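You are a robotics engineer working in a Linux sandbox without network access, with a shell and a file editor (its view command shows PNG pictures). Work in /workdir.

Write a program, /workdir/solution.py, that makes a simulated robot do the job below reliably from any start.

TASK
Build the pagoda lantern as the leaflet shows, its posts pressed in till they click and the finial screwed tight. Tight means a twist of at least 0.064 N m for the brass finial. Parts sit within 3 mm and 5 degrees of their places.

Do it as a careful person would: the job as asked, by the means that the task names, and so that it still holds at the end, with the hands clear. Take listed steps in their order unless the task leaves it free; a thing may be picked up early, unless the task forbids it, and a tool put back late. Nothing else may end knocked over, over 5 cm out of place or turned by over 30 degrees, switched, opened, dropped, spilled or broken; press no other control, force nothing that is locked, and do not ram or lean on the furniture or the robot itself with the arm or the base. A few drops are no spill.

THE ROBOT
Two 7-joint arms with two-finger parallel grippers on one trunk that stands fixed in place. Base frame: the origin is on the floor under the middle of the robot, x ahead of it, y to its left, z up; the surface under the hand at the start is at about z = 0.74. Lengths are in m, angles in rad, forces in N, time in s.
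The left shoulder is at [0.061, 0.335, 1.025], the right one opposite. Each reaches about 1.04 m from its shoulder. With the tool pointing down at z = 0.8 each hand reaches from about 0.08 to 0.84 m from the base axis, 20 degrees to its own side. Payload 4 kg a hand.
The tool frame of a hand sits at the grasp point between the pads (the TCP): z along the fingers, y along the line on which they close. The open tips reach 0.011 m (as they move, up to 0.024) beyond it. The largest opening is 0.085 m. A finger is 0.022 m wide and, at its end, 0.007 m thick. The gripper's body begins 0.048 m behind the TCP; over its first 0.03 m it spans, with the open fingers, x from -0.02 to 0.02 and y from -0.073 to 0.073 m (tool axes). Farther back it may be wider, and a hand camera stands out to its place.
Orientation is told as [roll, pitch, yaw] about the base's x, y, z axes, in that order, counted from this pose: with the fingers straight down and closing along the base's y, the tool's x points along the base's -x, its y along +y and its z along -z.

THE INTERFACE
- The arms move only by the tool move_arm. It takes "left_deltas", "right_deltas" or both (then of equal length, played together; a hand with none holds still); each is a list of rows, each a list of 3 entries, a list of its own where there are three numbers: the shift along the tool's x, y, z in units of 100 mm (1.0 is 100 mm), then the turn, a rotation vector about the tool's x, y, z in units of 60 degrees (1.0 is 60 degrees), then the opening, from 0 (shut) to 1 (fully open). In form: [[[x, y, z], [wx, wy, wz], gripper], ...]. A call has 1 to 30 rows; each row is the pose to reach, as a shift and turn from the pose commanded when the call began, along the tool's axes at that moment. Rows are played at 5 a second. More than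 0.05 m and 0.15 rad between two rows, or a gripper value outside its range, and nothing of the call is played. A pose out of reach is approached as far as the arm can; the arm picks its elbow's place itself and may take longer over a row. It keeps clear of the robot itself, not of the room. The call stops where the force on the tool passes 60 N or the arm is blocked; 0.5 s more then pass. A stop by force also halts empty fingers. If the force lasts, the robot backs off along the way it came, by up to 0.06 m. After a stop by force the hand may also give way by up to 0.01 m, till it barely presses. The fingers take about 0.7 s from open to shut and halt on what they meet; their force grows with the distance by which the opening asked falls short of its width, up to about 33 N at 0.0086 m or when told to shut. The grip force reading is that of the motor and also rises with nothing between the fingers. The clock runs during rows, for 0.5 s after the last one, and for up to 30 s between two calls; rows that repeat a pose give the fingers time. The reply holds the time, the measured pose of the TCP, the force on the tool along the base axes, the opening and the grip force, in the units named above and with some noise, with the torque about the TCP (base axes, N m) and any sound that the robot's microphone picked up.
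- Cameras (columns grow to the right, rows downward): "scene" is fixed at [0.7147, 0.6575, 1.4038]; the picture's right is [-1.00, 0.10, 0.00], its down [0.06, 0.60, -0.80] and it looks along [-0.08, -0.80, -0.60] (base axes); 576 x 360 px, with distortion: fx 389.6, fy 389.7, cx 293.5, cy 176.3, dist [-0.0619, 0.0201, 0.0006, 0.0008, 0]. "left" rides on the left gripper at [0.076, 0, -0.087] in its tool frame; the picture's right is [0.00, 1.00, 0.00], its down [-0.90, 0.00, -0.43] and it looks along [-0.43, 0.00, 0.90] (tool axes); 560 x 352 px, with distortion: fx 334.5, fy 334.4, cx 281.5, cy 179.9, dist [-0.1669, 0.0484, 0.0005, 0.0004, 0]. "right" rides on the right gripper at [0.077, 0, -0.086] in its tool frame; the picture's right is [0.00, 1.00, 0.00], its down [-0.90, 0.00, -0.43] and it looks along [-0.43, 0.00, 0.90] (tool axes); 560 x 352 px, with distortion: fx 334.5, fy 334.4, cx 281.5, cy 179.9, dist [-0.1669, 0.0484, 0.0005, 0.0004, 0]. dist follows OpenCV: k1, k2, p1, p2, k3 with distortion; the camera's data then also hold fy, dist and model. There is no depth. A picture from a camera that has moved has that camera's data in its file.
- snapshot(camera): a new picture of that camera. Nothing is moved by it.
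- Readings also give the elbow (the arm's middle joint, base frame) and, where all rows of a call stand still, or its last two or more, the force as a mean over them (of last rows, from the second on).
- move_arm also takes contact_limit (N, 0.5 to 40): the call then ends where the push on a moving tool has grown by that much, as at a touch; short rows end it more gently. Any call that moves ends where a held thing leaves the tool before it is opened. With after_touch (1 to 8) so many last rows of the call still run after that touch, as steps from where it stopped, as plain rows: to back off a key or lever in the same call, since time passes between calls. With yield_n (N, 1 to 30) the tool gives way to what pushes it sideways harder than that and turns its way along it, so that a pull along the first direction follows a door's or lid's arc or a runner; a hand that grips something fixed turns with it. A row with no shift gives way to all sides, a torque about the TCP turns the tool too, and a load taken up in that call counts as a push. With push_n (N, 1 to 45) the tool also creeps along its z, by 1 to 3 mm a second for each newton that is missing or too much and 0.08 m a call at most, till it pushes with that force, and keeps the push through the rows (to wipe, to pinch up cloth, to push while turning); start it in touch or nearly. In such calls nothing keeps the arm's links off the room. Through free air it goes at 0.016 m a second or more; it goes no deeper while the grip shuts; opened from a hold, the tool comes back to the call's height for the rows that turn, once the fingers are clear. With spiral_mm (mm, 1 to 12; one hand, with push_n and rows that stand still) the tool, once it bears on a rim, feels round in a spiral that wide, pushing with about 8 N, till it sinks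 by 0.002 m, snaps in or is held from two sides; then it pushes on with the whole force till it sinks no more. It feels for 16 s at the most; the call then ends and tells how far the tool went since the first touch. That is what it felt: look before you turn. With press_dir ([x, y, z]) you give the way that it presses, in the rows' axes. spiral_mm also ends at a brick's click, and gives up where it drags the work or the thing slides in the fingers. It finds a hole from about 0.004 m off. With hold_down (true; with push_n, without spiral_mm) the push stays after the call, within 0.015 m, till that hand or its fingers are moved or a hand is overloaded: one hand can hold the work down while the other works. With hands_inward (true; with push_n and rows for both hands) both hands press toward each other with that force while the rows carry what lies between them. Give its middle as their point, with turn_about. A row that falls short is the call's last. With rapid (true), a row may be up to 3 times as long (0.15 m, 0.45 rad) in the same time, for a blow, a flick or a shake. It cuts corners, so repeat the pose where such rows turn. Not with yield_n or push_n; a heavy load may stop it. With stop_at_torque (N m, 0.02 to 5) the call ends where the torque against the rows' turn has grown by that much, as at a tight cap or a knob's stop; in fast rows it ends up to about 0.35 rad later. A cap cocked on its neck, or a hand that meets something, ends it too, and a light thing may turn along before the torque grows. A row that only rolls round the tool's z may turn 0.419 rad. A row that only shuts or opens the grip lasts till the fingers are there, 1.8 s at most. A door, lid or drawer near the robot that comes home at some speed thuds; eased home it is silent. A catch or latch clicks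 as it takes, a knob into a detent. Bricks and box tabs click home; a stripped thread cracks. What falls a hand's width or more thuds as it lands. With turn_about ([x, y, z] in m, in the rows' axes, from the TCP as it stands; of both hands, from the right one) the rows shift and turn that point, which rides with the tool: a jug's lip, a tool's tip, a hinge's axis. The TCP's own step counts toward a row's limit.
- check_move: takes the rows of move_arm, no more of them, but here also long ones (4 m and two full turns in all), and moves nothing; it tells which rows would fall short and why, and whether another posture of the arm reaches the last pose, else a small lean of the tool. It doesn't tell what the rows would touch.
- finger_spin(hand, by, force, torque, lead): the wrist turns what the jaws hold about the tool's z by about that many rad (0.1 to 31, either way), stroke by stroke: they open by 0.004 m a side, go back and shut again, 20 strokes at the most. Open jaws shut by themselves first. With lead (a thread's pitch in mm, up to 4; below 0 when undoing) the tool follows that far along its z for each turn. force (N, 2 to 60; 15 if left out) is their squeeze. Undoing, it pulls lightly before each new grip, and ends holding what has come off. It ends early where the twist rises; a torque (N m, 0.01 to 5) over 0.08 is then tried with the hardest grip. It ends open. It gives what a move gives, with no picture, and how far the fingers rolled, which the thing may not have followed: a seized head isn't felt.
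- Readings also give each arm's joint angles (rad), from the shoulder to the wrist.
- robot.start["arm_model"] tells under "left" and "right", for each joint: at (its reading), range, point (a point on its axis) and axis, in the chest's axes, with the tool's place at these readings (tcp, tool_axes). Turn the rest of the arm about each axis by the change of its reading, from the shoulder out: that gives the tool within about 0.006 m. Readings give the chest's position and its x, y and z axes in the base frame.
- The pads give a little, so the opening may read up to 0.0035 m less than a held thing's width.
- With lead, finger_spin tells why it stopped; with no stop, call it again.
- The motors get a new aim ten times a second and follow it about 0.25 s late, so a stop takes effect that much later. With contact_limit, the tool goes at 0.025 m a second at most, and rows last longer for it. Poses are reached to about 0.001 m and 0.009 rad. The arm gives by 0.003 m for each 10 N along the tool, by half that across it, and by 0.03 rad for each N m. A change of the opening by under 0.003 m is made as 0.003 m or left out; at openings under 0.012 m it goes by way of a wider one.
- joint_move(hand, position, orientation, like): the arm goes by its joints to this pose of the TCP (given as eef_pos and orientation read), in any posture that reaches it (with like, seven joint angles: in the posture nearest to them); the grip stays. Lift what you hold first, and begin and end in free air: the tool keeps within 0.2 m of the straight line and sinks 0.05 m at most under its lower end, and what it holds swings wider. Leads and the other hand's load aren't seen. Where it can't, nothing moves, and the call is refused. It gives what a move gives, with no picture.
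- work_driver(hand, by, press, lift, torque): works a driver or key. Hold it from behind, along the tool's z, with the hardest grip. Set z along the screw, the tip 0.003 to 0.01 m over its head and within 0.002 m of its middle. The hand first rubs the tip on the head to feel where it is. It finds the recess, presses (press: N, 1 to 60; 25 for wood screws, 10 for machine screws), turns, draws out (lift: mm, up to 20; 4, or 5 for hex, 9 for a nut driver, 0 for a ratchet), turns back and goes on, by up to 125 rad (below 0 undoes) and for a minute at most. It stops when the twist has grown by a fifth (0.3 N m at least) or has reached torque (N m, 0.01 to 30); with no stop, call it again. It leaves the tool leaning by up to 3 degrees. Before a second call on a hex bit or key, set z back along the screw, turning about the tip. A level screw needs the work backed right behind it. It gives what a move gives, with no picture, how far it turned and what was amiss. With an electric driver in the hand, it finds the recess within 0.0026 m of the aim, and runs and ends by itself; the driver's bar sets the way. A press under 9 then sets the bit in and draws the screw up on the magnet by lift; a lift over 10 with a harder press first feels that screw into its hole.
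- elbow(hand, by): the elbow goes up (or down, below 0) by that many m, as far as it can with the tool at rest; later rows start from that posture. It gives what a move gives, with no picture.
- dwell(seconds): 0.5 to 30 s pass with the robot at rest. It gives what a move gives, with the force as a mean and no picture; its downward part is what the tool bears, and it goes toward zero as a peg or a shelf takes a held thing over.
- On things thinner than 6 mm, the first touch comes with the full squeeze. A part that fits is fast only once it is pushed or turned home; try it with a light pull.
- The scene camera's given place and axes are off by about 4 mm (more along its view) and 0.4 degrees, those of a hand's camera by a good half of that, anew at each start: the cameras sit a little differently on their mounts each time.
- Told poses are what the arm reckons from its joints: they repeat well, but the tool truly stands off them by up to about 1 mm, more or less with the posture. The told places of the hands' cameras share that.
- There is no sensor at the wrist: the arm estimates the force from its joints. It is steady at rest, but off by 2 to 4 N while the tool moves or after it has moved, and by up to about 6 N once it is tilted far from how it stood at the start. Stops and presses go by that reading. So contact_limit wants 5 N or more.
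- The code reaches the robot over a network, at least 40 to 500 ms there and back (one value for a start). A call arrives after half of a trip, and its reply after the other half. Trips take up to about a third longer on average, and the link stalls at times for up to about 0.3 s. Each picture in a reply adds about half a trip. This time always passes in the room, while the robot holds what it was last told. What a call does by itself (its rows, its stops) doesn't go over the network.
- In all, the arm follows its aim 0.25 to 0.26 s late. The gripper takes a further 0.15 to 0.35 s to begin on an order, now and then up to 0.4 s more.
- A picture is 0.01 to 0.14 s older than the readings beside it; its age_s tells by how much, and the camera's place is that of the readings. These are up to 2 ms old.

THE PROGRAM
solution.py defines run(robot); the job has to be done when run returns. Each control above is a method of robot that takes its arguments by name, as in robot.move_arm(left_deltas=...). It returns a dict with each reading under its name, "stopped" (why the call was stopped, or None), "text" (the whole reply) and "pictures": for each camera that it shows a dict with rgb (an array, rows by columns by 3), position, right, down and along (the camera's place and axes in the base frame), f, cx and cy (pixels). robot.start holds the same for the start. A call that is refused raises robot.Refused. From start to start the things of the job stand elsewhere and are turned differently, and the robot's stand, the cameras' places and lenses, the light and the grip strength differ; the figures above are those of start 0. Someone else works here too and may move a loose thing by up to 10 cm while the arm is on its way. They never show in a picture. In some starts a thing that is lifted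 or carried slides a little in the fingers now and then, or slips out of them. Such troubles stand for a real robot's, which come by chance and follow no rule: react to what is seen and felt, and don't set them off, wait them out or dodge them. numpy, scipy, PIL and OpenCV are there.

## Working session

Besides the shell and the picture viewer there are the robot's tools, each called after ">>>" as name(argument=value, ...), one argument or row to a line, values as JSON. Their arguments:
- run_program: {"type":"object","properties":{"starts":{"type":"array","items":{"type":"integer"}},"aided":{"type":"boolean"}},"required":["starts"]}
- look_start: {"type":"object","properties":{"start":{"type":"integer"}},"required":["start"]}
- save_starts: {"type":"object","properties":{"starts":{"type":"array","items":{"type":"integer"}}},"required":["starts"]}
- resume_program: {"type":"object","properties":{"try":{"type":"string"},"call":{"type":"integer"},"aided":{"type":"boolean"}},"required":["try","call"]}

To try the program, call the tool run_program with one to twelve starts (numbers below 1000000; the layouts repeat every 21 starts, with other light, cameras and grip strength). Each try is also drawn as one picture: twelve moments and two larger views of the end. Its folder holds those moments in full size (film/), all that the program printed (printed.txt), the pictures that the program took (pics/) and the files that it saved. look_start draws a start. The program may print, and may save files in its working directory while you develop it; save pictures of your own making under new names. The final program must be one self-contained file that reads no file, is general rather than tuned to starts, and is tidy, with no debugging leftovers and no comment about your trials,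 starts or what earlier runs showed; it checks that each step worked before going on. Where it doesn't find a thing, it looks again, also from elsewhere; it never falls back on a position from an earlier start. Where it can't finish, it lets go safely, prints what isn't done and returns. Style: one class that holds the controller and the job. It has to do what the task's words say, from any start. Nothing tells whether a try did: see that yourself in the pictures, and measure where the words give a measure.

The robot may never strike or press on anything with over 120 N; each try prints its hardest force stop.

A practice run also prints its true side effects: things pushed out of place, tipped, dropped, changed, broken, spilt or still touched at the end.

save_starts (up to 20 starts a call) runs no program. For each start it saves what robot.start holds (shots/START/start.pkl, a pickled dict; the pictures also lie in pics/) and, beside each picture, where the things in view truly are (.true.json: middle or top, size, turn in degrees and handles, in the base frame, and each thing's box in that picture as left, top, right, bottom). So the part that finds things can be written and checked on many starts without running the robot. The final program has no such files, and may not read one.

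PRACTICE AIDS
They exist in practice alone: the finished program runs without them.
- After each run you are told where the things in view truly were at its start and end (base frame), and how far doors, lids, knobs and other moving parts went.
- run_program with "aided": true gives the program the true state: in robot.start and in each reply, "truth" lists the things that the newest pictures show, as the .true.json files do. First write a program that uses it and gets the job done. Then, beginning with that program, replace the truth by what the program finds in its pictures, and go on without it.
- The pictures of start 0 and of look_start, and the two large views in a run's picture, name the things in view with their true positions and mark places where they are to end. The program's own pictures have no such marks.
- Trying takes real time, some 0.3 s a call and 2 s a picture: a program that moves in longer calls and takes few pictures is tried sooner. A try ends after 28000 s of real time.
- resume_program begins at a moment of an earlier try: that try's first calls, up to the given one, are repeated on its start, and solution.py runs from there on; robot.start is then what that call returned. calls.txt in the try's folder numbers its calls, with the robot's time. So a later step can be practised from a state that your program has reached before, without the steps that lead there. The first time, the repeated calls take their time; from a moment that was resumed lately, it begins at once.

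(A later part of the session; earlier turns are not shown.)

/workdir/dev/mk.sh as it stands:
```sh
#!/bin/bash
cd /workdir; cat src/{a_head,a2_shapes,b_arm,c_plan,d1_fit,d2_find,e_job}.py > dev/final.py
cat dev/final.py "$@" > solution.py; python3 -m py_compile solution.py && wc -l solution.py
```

```bash
cd /workdir; cat src/e_job.py
```

```text
    # ---------------------------------------------------------------- handling the parts

    def take(self, plan):
        """Looks at a thing from just above and grips it there; tells whether the plan still suited it."""
        hand, thing, rule = plan.hand, plan.thing, GRIPS[plan.thing.kind]
        expected = thing.pose @ plan.grip
        self.travel(hand, raised(expected, 0.045), rule.gap)
        self.confirm(thing, self.look(hand))
        target = thing.pose @ plan.grip
        if distance(target, expected) > 0.008 or abs(target[:3, :3] - expected[:3, :3]).max() > 0.15:
            return False
        self.move(hand, raised(target, self.aim[hand][2, 3] - target[2, 3]))
        if self.feel(hand, target, 7.0, 0.005) and self.aim[hand][2, 3] > target[2, 3] + 0.002:
            raise Setback(f"something is in the way of the {thing.kind}")
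        error = np.linalg.inv(target) @ self.measured(hand)
        if abs(self.jaws(hand, 0.0) - rule.width) > min(0.005, 0.65 * rule.width):
            self.jaws(hand, rule.gap)
            raise Setback(f"the fingers missed the {thing.kind}")
        self.held = Record(hand=hand, thing=thing, origin=thing.pose, holder=thing.holder,
                           grip=plan.grip @ pose(error[0, 3], 0.0, error[2, 3], lean=error[2, 0]))
        thing.holder = None
        self.gauge(self.look(hand), IN_PLACE, 0.003)
        return True

    def gauge(self, view, slack, reach):
        """Measures in a picture how the held thing sits in the hand."""
        self.locate(self.held.thing, [view], slack, reach)
        self.held.grip = np.linalg.inv(self.held.thing.pose) @ view.tool

    def let_go(self, where):
        """Opens the jaws round a thing that has come to rest at a pose, and lifts the hand off it."""
        hand, thing, self.held = self.held.hand, self.held.thing, None
        thing.pose = where
        self.jaws(hand, GRIPS[thing.kind].gap)
        self.move(hand, raised(self.aim[hand], 0.045), 0.015)

    def line_up(self, goal):
        """Holds the thing's foot steady at a pose in free air."""
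        hand, grip = self.held.hand, self.held.grip
        self.move(hand, goal @ grip)
        for _ in range(3):
            error = goal[:3, 3] - (self.measured(hand) @ np.linalg.inv(grip))[:3, 3]
            if np.hypot(*error[:2]) < 0.0004:
                break
            self.play(hand, [pose(*(0.8 * error)) @ self.aim[hand]] * 2)

    def descend(self, goal):
        """Lowers the held thing straight down till it bears, and tells how far that is above a goal."""
        hand = self.held.hand
        self.feel(hand, raised(self.aim[hand], -self.shortfall(goal) - 0.006))
        return self.shortfall(goal)

    def shortfall(self, goal):
        return self.measured(self.held.hand)[2, 3] - (goal @ self.held.grip)[2, 3]

    def lower(self, goal, entry=0.0, short=np.inf, push=6):
        """Lowers the held thing into a goal, feeling round at its mouth if need be; tells how far it stays above."""
        self.line_up(raised(goal, entry + SLIDE + 0.004))
        if self.descend(goal) > max(short, entry - 0.015):
            self.push(self.held.hand, push, 3, spiral_mm=5)
        for _ in range(2):
            if 0.015 < self.shortfall(goal) < entry - 0.015:
                self.descend(goal)
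        return self.shortfall(goal)

    def set_down(self, goal):
        """Carries the held thing to a pose on the table or in its block, and leaves it there."""
        self.travel(self.held.hand, goal @ self.held.grip)
        if self.held.thing.kind in ("post", "pane") and upright(goal):
            self.lower(goal, 0.02, 0.009)
        else:
            self.lower(goal)
        self.let_go(goal)

    def put_aside(self, thing, stopovers, later):
        """Puts a thing down at the stopover that costs least in all; tells whether there is a way."""
        plan = self.plan([thing], stopovers, self.things, later)
        if plan and self.take(plan):
            self.set_down(stopovers[plan.goal])
        return plan is not None

    def fetch(self, kind):
        """Takes a part in a grip that suits a free seat, by way of the table if need be, and tells that seat."""
        for _ in range(8):
            plan = self.next_plan(kind, self.things)
            if plan is None or (plan.cost > STOPOVER + 1 and kind == "votive"):
                thing = self.loose(kind, self.things)[0]
                goals = self.plinth.pose @ np.concatenate(self.free_seats(kind, self.things))
                others = [other for other in self.things if other is not thing]
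                if self.put_aside(thing, *self.stopovers(thing, goals, others)):
                    continue
            if plan is None:
                break
            if kind == "roof":
                self.confirm(self.plinth, self.view_of(plan.hand, self.plinth))
            if self.take(plan):
                return plan.seat
        raise Setback(f"the hands can't bring the {kind} to its place")

    def aim_at(self, seat):
        """Carries the held part above a seat, looks at both, and tells where that seat truly is."""
        hand, kind = self.held.hand, self.held.thing.kind
        self.travel(hand, self.plinth.pose @ seat @ self.held.grip)
        view = self.look(hand)
        if kind in ("votive", "roof", "finial"):
            self.gauge(view, SLIDING, 0.008)
        if kind == "finial":
            roof = next(thing for thing in self.things if thing.kind == "roof")
            self.confirm(roof, view)
            return pose(*(roof.pose[:2, 3] - self.plinth.pose[:2, 3])) @ self.plinth.pose @ seat
        if kind != "roof":
            self.confirm(self.plinth, view)
        return self.plinth.pose @ seat

    def sound_post(self, goal):
        """Touches the plinth beside a socket with the held post, to learn how far it has slid in the fingers."""
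        beside = pose(*0.25 * (self.plinth.pose[:2, 3] - goal[:2, 3]), PARTS["post"].entry) @ goal
        self.move(self.held.hand, raised(self.aim[self.held.hand], 0.025), 0.01)
        self.held.grip = pose(z=self.lower(beside)) @ self.held.grip

    def insert(self, kind):
        """Fetches a part and puts it into a seat; it is let go only once it is felt to be in."""
        seat, rule = self.fetch(kind), PARTS[kind]
        part = self.held.thing
        for _ in range(4):
            goal = self.aim_at(seat)
            self.clicked = False
            part.short = self.lower(goal, rule.entry, rule.short, rule.push)
            if -0.004 < part.short < rule.short or self.clicked:
                part.holder, part.home = self.plinth, kind == "post" and self.clicked
                part.short = THREAD_LENGTH if kind == "finial" else part.short
                self.let_go(goal)
                return
            if kind == "post":
                self.sound_post(self.plinth.pose @ seat)
        raise Setback(f"the {kind} doesn't go into its place")

    def press(self, part, forces):
        """Presses on a part's top with shut fingers, harder until it clicks; tells how far it stood too high."""
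        top = placed(part.pose, np.array([[0, 0, BOXES[part.kind][0][3]]]))[0]
        yaws = np.arange(-6, 7) / 4
        if part.kind == "pane":
            yaws = yaw_of(part.pose) + np.array([-0.7, 0.0, 0.7, np.pi - 0.7, np.pi, np.pi + 0.7])
        yaw, lean = (a.ravel() for a in np.meshgrid(yaws, [0.0, 0.15, 0.25, 0.35, 0.45]))
        tip = pose(np.where(lean > 0, PAD - 0.001, 0.0), 0.0, -fingertip(0.0))
        hand, target = self.easiest(tool(*top, yaw, lean) @ tip, [other for other in self.things if other is not part])
        self.travel(hand, raised(target, 0.02 if part.kind == "post" else 0.05), 0.0)
        self.clicked = False
        self.feel(hand, raised(target, -0.008), 6.0, 0.003)
        height = self.measured(hand)[2, 3] - target[2, 3]
        for force in forces:
            if height > -0.004 and not self.clicked:
                self.push(hand, force, 6)
        self.move(hand, raised(target, max(height, 0) + 0.02), 0.01)
        if height < -0.004:
            part.holder = None
            raise Setback(f"the {part.kind} is not in its place")
        return height

    # ---------------------------------------------------------------- the steps of the job

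    def bring_plinth_into_reach(self):
        """Slides the empty plinth a little by its ring if one of its sides is out of reach."""
        for bearable in (4.5, 6.0, 6.0):
            if self.rehearse(self.plinth.pose)[0] < bearable:
                return
            for place in self.plinth_places()[:25]:
                plan = self.plan([self.plinth], place[None], self.things)
                if plan and self.rehearse(place)[0] < 4:
                    break
            else:
                return
            if self.take(plan):
                self.move(plan.hand, raised(self.aim[plan.hand], 0.002))
                self.move(plan.hand, raised(place @ self.held.grip, 0.002), 0.005)
                self.feel(plan.hand, raised(place @ self.held.grip, -0.001))
                self.let_go(place)
                self.confirm(self.plinth, self.look(plan.hand))

    def clear_finial(self):
        """Lays the finial aside beforehand if the finished lantern would be in the way of the hand."""
        finial = self.loose("finial", self.things)[0]
        later = [thing for thing in self.rehearse(self.plinth.pose)[1] if thing.kind != "finial"]
        for _ in range(3):
            stopovers, cost = self.stopovers(finial, self.plinth.pose @ seats("finial")[0], later)
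            waiting = self.plan([finial], stopovers, later, cost)
            now = self.plan([finial], stopovers, self.things, cost)
            if now is None or (waiting and waiting.cost < now.cost + 1):
                return
            self.put_aside(finial, stopovers, cost)

    def active_hand(self):
        return max(HANDS, key=lambda hand: distance(self.aim[hand], self.rest_pose(hand)))

    def finish_post(self, post):
        self.press(post, (15, 25, 35, 45))
        if not self.clicked:
            raise Setback("a post doesn't click")

    def finish_pane(self, pane):
        self.finish_resting(pane)
        if pane.short > 0.002 and not any(self.press(pane, (8,)) < 0.002 for _ in range(3)):
            raise Setback("a pane doesn't go down its grooves")

    def finish_finial(self, finial):
        """Runs the finial down in strokes about its own axis, for which the tool may lean, and tightens it."""
        rule, stroke = GRIPS["finial"], 1.05
        hand = min(HANDS, key=lambda hand: np.linalg.norm(finial.pose[:3, 3] - self.shoulder[hand]))
        middle = self.bearing(hand, finial.pose)

        def grip(yaw, lean):
            point = finial.pose[:3, 3] + rule.height * UP
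            return tool(*point, middle + yaw, lean) @ pose(z=PAD - fingertip(rule.width))

        def least_lean(yaws, rise):
            for lean in np.arange(13) / 20:
                if np.isfinite(self.strain(hand, raised(grip(yaws, lean), rise))).all():
                    return lean
            raise Setback("the finial is out of reach")

        def turn(yaw, lean, **options):
            now = tool_numbers(self.aim[hand], middle)[3:5] - (middle, 0)
            count = int(np.hypot(yaw - now[0], lean - now[1]) / 0.13) + 1
            return self.play(hand, grip(*np.linspace(now, (yaw, lean), count + 1)[1:].T), **options)

        lean = max(least_lean(np.array([-stroke, stroke]), 0.01), least_lean(0.0, 0.05))
        self.travel(hand, raised(grip(0.0, lean), 0.045), rule.gap)
        self.confirm(finial, self.look(hand))
        self.move(hand, raised(grip(0.0, lean), 0.04))
        self.feel(hand, grip(0.0, lean), 7.0)
        for _ in range(50):
            turn(stroke, lean)
            self.trim(hand, 0.5)
            if self.jaws(hand, 0.021) < 0.0235:
                finial.holder = None
                raise Setback("the finial is off its stud")
            stopped = turn(-stroke, lean, stop_at_torque=0.15)
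            advance = (stroke + middle - tool_numbers(self.aim[hand], middle)[3]) * THREAD_PITCH / (2 * np.pi)
            finial.pose = raised(finial.pose, -np.clip(finial.short, 0, advance))
            finial.short -= advance
            self.jaws(hand, rule.gap)
            if finial.short < THREAD_PITCH * (0.5 if stopped else -0.1):
                turn(0.0, least_lean(0.0, 0.0))
                if self.tighten(hand) and self.tighten(hand):
                    turn(0.0, lean)
                    return
        raise Setback("the finial doesn't come tight")

    def tighten(self, hand):
        """Twists the finial on, and tells whether it stood firm against more than the twist wanted."""
        stopped = self.call("finger_spin", hand=hand, by=0.7, lead=THREAD_PITCH * 1e3, torque=TIGHT)
        self.aim[hand] = self.measured(hand)
        return stopped and "torque asked for" in self.reading["stopped"]

    def finish_resting(self, part):
        self.confirm(part, self.look(self.active_hand()))

    def assemble(self):
        """Goes on with the leaflet's steps from wherever the lantern has got to."""
        if len(self.group(self.plinth)) == 1:
            self.bring_plinth_into_reach()
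        if self.loose("roof", self.things):
            self.clear_finial()
        finishes = {"post": self.finish_post, "pane": self.finish_pane, "finial": self.finish_finial}
        for kind in PARTS:
            while not all(thing.home for thing in self.things if thing.kind == kind):
                part = next((part for part in self.group(self.plinth) if part.kind == kind and not part.home), None)
                if part is None:
                    self.insert(kind)
                else:
                    finishes.get(kind, self.finish_resting)(part)
                    part.home = True

    def free_hands(self):
        """Puts back what is held or, failing that, sets it down where it is."""
        held = self.held
        if held:
            try:
                self.set_down(held.origin)
                held.thing.holder = held.holder
            finally:
                if self.held:
                    self.descend(held.origin)
                    self.let_go(self.measured(held.hand) @ np.linalg.inv(held.grip))

    def build(self):
        for attempt in range(PATIENCE):
            try:
                if self.bare is None:
                    for hand in HANDS:
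                        self.swing(hand, self.rest_pose(hand))
                self.free_hands()
                self.survey(attempt)
                self.assemble()
                break
            except (Setback, self.robot.Refused) as trouble:
                print("Setback:", trouble)
        for step in (self.free_hands, lambda: self.rest("left"), lambda: self.rest("right")):
            try:
                step()
            except (Setback, self.robot.Refused) as trouble:
                print("Setback:", trouble)
        undone = [thing.kind for thing in self.things if thing.kind in PARTS and not thing.home]
        print("Not done: " + ", ".join(undone) if undone else "Done: the lantern is built.")


def run(robot):
    LanternBuilder(robot).build()
```

```bash
cd /workdir; echo -----; cat dev/log.py; echo -----; cat dev/slip.py; echo -----; cat dev/lib2.py; echo -----; cat dev/drops.py; echo ----; cat dev/collect2.py
```

```text
-----


import pickle as _pk, time as _tm, builtins as _bi
_log=open('log.txt','w',buffering=1); _S=Record(n=0,truth=[],b=None,depth=0)
np.set_printoptions(suppress=True,linewidth=200)
def print(*a):
    _bi.print(*a,file=_log)
    if str(a[0]).startswith(('Not','Done','Setback')): _bi.print(*a)
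def _wrap(name,show):
    f=getattr(LanternBuilder,name)
    def g(self,*a,**k):
        _S.b=self; r=f(self,*a,**k); s=show(self,r,*a,**k)
        if s: print('%6.1f'%self.reading['time_s'],name,s)
        return r
    setattr(LanternBuilder,name,g)
def _call(self,r,control,**k):
    if control=='snapshot': return
    x=[l[:110] for l in self.reading['text'].split('\n') if not l.startswith(('left_','right_','left j','right j','chest','time_s')) and 'changed by as much' not in l and 'grown by' not in l]
    return x and control+' '+str(x)
_wrap('call',_call)
_q=open('q.txt','w',buffering=1)
def _cq(s,r,control,**k):
    h=k.get('hand') or k.get('camera') or ('left' if 'left_deltas' in k else 'right')
    _bi.print(h,s.reading['time_s'],*s.reading[h+'_joint angles'],*tool_numbers(s.measured(h)).round(4),s.reading[h+'_opening'],*s.reading[h+'_contact_force'],file=_q)
_wrap('call',_cq)
_NAMES={'lantern plinth':'plinth','grooved post':'post','post block':'post block','fretwork pane':'pane','pane block':'pane block','pink votive':'votive','pagoda roof':'roof','brass finial':'finial'}
class _Robot:
    def __init__(s,r): s._r=r
    def __getattr__(s,n): return getattr(s._r,n)
    def snapshot(s,**k):
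        r=s._r.snapshot(**k); _S.truth=r.get('truth') or []; return r
def _look(s,v,hand):
    _S.n+=1; v.n=_S.n; v.truth=_S.truth
    _pk.dump(dict(view={**vars(v),'rgb':v.rgb.astype(np.uint8)},time=s.reading['time_s'],mount=dict(s.mount),balance=dict(s.balance),
      things=[(t.kind,t.pose,None if t.holder is None else [o is t.holder for o in s.things].index(True),t.home) for t in s.things],
      held=s.held and ([o is s.held.thing for o in s.things].index(True),s.held.grip)),open('v%03d.pkl'%_S.n,'wb'))
_wrap('look',_look)
def _err(t,views):
    c=placed(t.pose,np.array([[0,0,BOXES[t.kind][-1][3]/2]]))[0]
    ts=[x for v in views for x in v.truth if _NAMES.get(x['name'])==t.kind]
    if not ts: return ''
    x=min(ts,key=lambda x:np.linalg.norm(c-x['centre'])); return 'err %s tilt %s'%(((c-x['centre'])*1e3).round(1),x['tilt'])
_fit=LanternBuilder.fit
def _f(s,t,views,slack,*a,**k):
    b=t.pose; q=_fit(s,t,views,slack,*a,**k)
    if q>0.3 or len(views)==1: print('%6.1f'%s.reading['time_s'],'  fit v%d'%views[-1].n,t.kind,'q %.2f'%q,'d',((t.pose[:3,3]-b[:3,3])*1e3).round(1),_err(t,views))
    return q
LanternBuilder.fit=_f
_wrap('calibrate',lambda s,r,v:' '.join('%s %s %s'%(h,(s.mount[h][:3,3]*1e3).round(1),(Rotation.from_matrix(s.mount[h][:3,:3]).as_rotvec()*1e3).round(1)) for h in HANDS))
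def _map(s,r,v):
    h=s.heights(s.things); im=np.dstack([np.clip((h-TABLE)*1700,0,255),s.bare*120,(s.clutter>TABLE)*160]).astype(np.uint8); cv2.imwrite('map%03d.png'%_S.n,im[::-1,::-1])
    _pk.dump(dict(things=[(t.kind,t.pose,None if t.holder is None else [o is t.holder for o in s.things].index(True),t.home) for t in s.things],clutter=s.clutter,bare=s.bare,shoulder=s.shoulder),open('state%03d.pk'%_S.n,'wb'))
    return 'cpu %.0f'%_tm.process_time()
_wrap('map_table',_map)
_wrap('take',lambda s,r,p:'%s %s %s cost %.1f %s op %.4f cpu %.0f'%(p.thing.kind,p.hand,r,p.cost,tool_numbers(s.aim[p.hand]).round(3).tolist(),s.reading[p.hand+'_opening'],_tm.process_time()))
_wrap('descend',lambda s,r,g:'short %.1f off %s'%(r*1e3,(((s.measured(s.held.hand)@np.linalg.inv(s.held.grip))[:2,3]-g[:2,3])*1e3).round(1)))
_wrap('lower',lambda s,r,*a:'%s short %.1f %s'%(s.held.thing.kind,r*1e3,tool_numbers(s.aim[s.held.hand]).round(3).tolist()))
_wrap('press',lambda s,r,p,*a:'%s height %.1f %s'%(p.kind,r*1e3,s.clicked))
_wrap('push',lambda s,r,h,f,*a,**k:'%s F %s'%(f,s.reading[h+'_contact_force']))
_wrap('put_aside',lambda s,r,t,*a:'%s -> %s %s up %.2f'%(t.kind,r,t.pose[:3,3].round(3),t.pose[2,2]))
_wrap('bring_plinth_into_reach',lambda s,r:'%s %.2f cpu %.0f'%(s.plinth.pose[:3,3].round(3),yaw_of(s.plinth.pose),_tm.process_time()))
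_wrap('unwind',lambda s,r,h:'%s q %s'%(h,s.reading[h+'_joint angles']))
_run=run
def run(robot):
    try: _run(_Robot(robot))
    except Exception:
        import traceback; print(traceback.format_exc()); _bi.print('CRASH',traceback.format_exc()[-300:])
-----

# ---- dev: emulated slips.  _S.drop = row of the next carry at which the jaws loosen
_S.drop=None
_play=LanternBuilder.play
def _p(s,hand,poses,**o):
    if _S.drop is None or not s.held or o or len(poses)<4 or s.held.thing.kind=='plinth': return _play(s,hand,poses,**o)
    k=min(_S.drop,len(poses)-1,24); _S.drop=None
    part=np.array(list(poses[:k+3])+[poses[min(k+2,len(poses)-1)]]*2)
    w=GRIPS[s.held.thing.kind].width+0.004
    rows=[[(10*st[:3,3]).tolist(),(Rotation.from_matrix(st[:3,:3]).as_rotvec()*3/np.pi).tolist(),(0.0 if i<k-1 else w/FULL_OPENING)] for i,st in enumerate(np.linalg.inv(s.aim[hand])@part)]
    s.call('move_arm',**{hand+'_deltas':rows}); s.aim[hand]=s.measured(hand)
    print('EMULATED drop of',s.held.thing.kind,'row',k,tool_numbers(s.aim[hand]).round(3))
    _play(s,hand,[s.aim[hand]]*4)
    return True
LanternBuilder.play=_p
def _rng(s): return np.random.default_rng(int(s.robot.start['pictures']['left']['rgb'].sum())%100000)
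-----
import sys,pickle,os,glob
os.environ['OMP_NUM_THREADS']='1'
sys.path.insert(0,'/workdir/dev')
import numpy as np, cv2
np.set_printoptions(suppress=True,linewidth=200,precision=4)
import final as F
from final import *
def load(run,n):
    d=pickle.load(open('/workdir/runs/%s/v%03d.pkl'%(run,n),'rb'))
    v=Record(**d['view']); v.rgb=v.rgb.astype(np.float32)
    b=LanternBuilder.__new__(LanternBuilder)
    b.things=[Record(kind=k,pose=p,holder=h,home=m) for k,p,h,m in d['things']]
    for t in b.things:
        if t.holder is not None: t.holder=b.things[t.holder]
    b.plinth=b.things[0]; b.mount=d['mount']; b.balance=d['balance']; b.reading={'time_s':d['time']}
    b.held=d['held'] and Record(hand=v.hand,thing=b.things[d['held'][0]],grip=d['held'][1])
    return b,v
def draw(b,v,things,scale=2,col=(0,0,255)):
    im=cv2.resize(v.rgb.astype(np.uint8)[...,::-1],None,fx=scale,fy=scale,interpolation=cv2.INTER_CUBIC).copy()
    m=b.outline(v,things)
    for p in m.pixels: cv2.circle(im,tuple(int(x) for x in ((p+.5)*scale-.5).round()),1,col,-1)
    return im
-----
import sys; sys.path.insert(0,'/workdir/dev')
from lib2 import *
import ast,re
def cases(kind,pat='021_*'):
    for d in sorted(glob.glob('/workdir/runs/'+pat)):
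        for l in open(d+'/log.txt'):
            m=re.match(r'DROPPED (\w+) (\d+) (\d+) (\d+) (\[.*?\]) (.*)',l)
            if m and m[1]==kind: yield os.path.basename(d),int(m[2]),int(m[3]),int(m[4]),np.array(ast.literal_eval(m[5])),ast.literal_eval(m[6])
if __name__=='__main__':
  for kind in ('pane','post'):
    ims=[]
    for run,i,a,z,spot,tr in cases(kind):
        b,v=load(run,a+1)
        im=v.rgb.astype(np.uint8)[...,::-1][:300,60:500].copy()
        cv2.putText(im,run[4:],(5,20),0,0.6,(0,0,255),2); ims.append(im)
    while len(ims)%3: ims.append(ims[0]*0)
    cv2.imwrite('/workdir/view/drop_%s.png'%kind,np.vstack([np.hstack(ims[k:k+3]) for k in range(0,len(ims),3)]))
----

def _build(s):
    rng=_rng(s)
    for hand in HANDS: s.swing(hand,s.rest_pose(hand))
    s.survey(0)
    real=s.things
    fake=deepcopy(s.things)
    for t,seat in zip(s.loose('post',fake),seats('post')): t.pose,t.holder=fake[0].pose@seat[0],None
    extra=[x for x in fake if x.kind=='post']
    for k in range(16):
        kind='pane'
        try:
            ch=[t for t in s.loose(kind,real) if t.pose[2,3]>0.5]
            if not ch: break
            t=ch[rng.integers(len(ch))]
            goals=s.plinth.pose@np.concatenate(seats(kind))
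            s.things=real
            plan=s.plan([t],goals,s.things)
            if not plan or not s.take(plan): print('no take',kind); continue
            s.things=real+extra; z0=s.measured(plan.hand)[:3,3]; t0=s.reading['time_s']
            try:
                s.travel(plan.hand,goals[plan.goal]@s.held.grip)
                v=s.look(plan.hand)
                c=placed(t.pose,np.array([[0,0,0.047]]))[0]
                print('CARRIED',[((np.array(x['centre'])-c)*1e3).round(0).tolist() for x in v.truth if x['name']=='fretwork pane' and np.linalg.norm(x['centre']-c)<0.04])
                s.free_hands()
            except Setback as e:
                if 'slipped' not in str(e) and 'left the tool' not in s.reading['text']: raise
                if s.held: t.pose,s.held=s.held.origin,None
                d=s.measured(plan.hand)[:3,3]-z0; dt=s.reading['time_s']-t0
                s.move(plan.hand,raised(s.aim[plan.hand],0.06)); s.things=real
                v=s.view_of(plan.hand,Record(pose=raised(t.pose,0.08),kind=kind))
                known=[placed(o.pose,np.array([[0,0,0.047]]))[0] for o in s.things if o.kind==kind]
                tr=[x for x in v.truth if x['name']=='fretwork pane' and all(np.linalg.norm(k-x['centre'])>0.008 for k in known)]
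                print('SLIP',k,'dt %.1f'%dt,(d*1e3).round(0),_S.n,[(x['centre'],x['tilt'],x['yaw']) for x in tr])
                if tr: t.pose=pose(0.35,-0.65,0.0)
                else: t.holder=real[3]
        except (Setback,s.robot.Refused) as e:
            print('Setback',e); s.things=real; s.free_hands()
LanternBuilder.build=_build
```

View /workdir/start0/pics/000_scene.png

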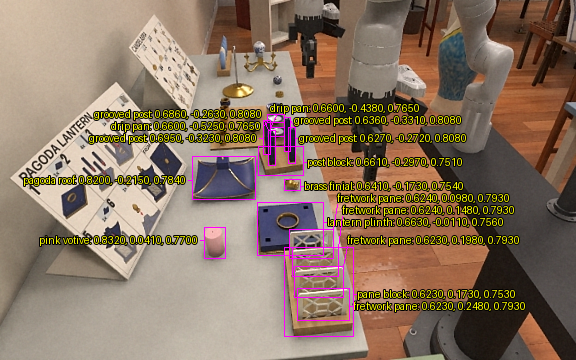

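```bash
cd /workdir; dev/mk.sh dev/log.py
```

```text
1322 solution.py
```

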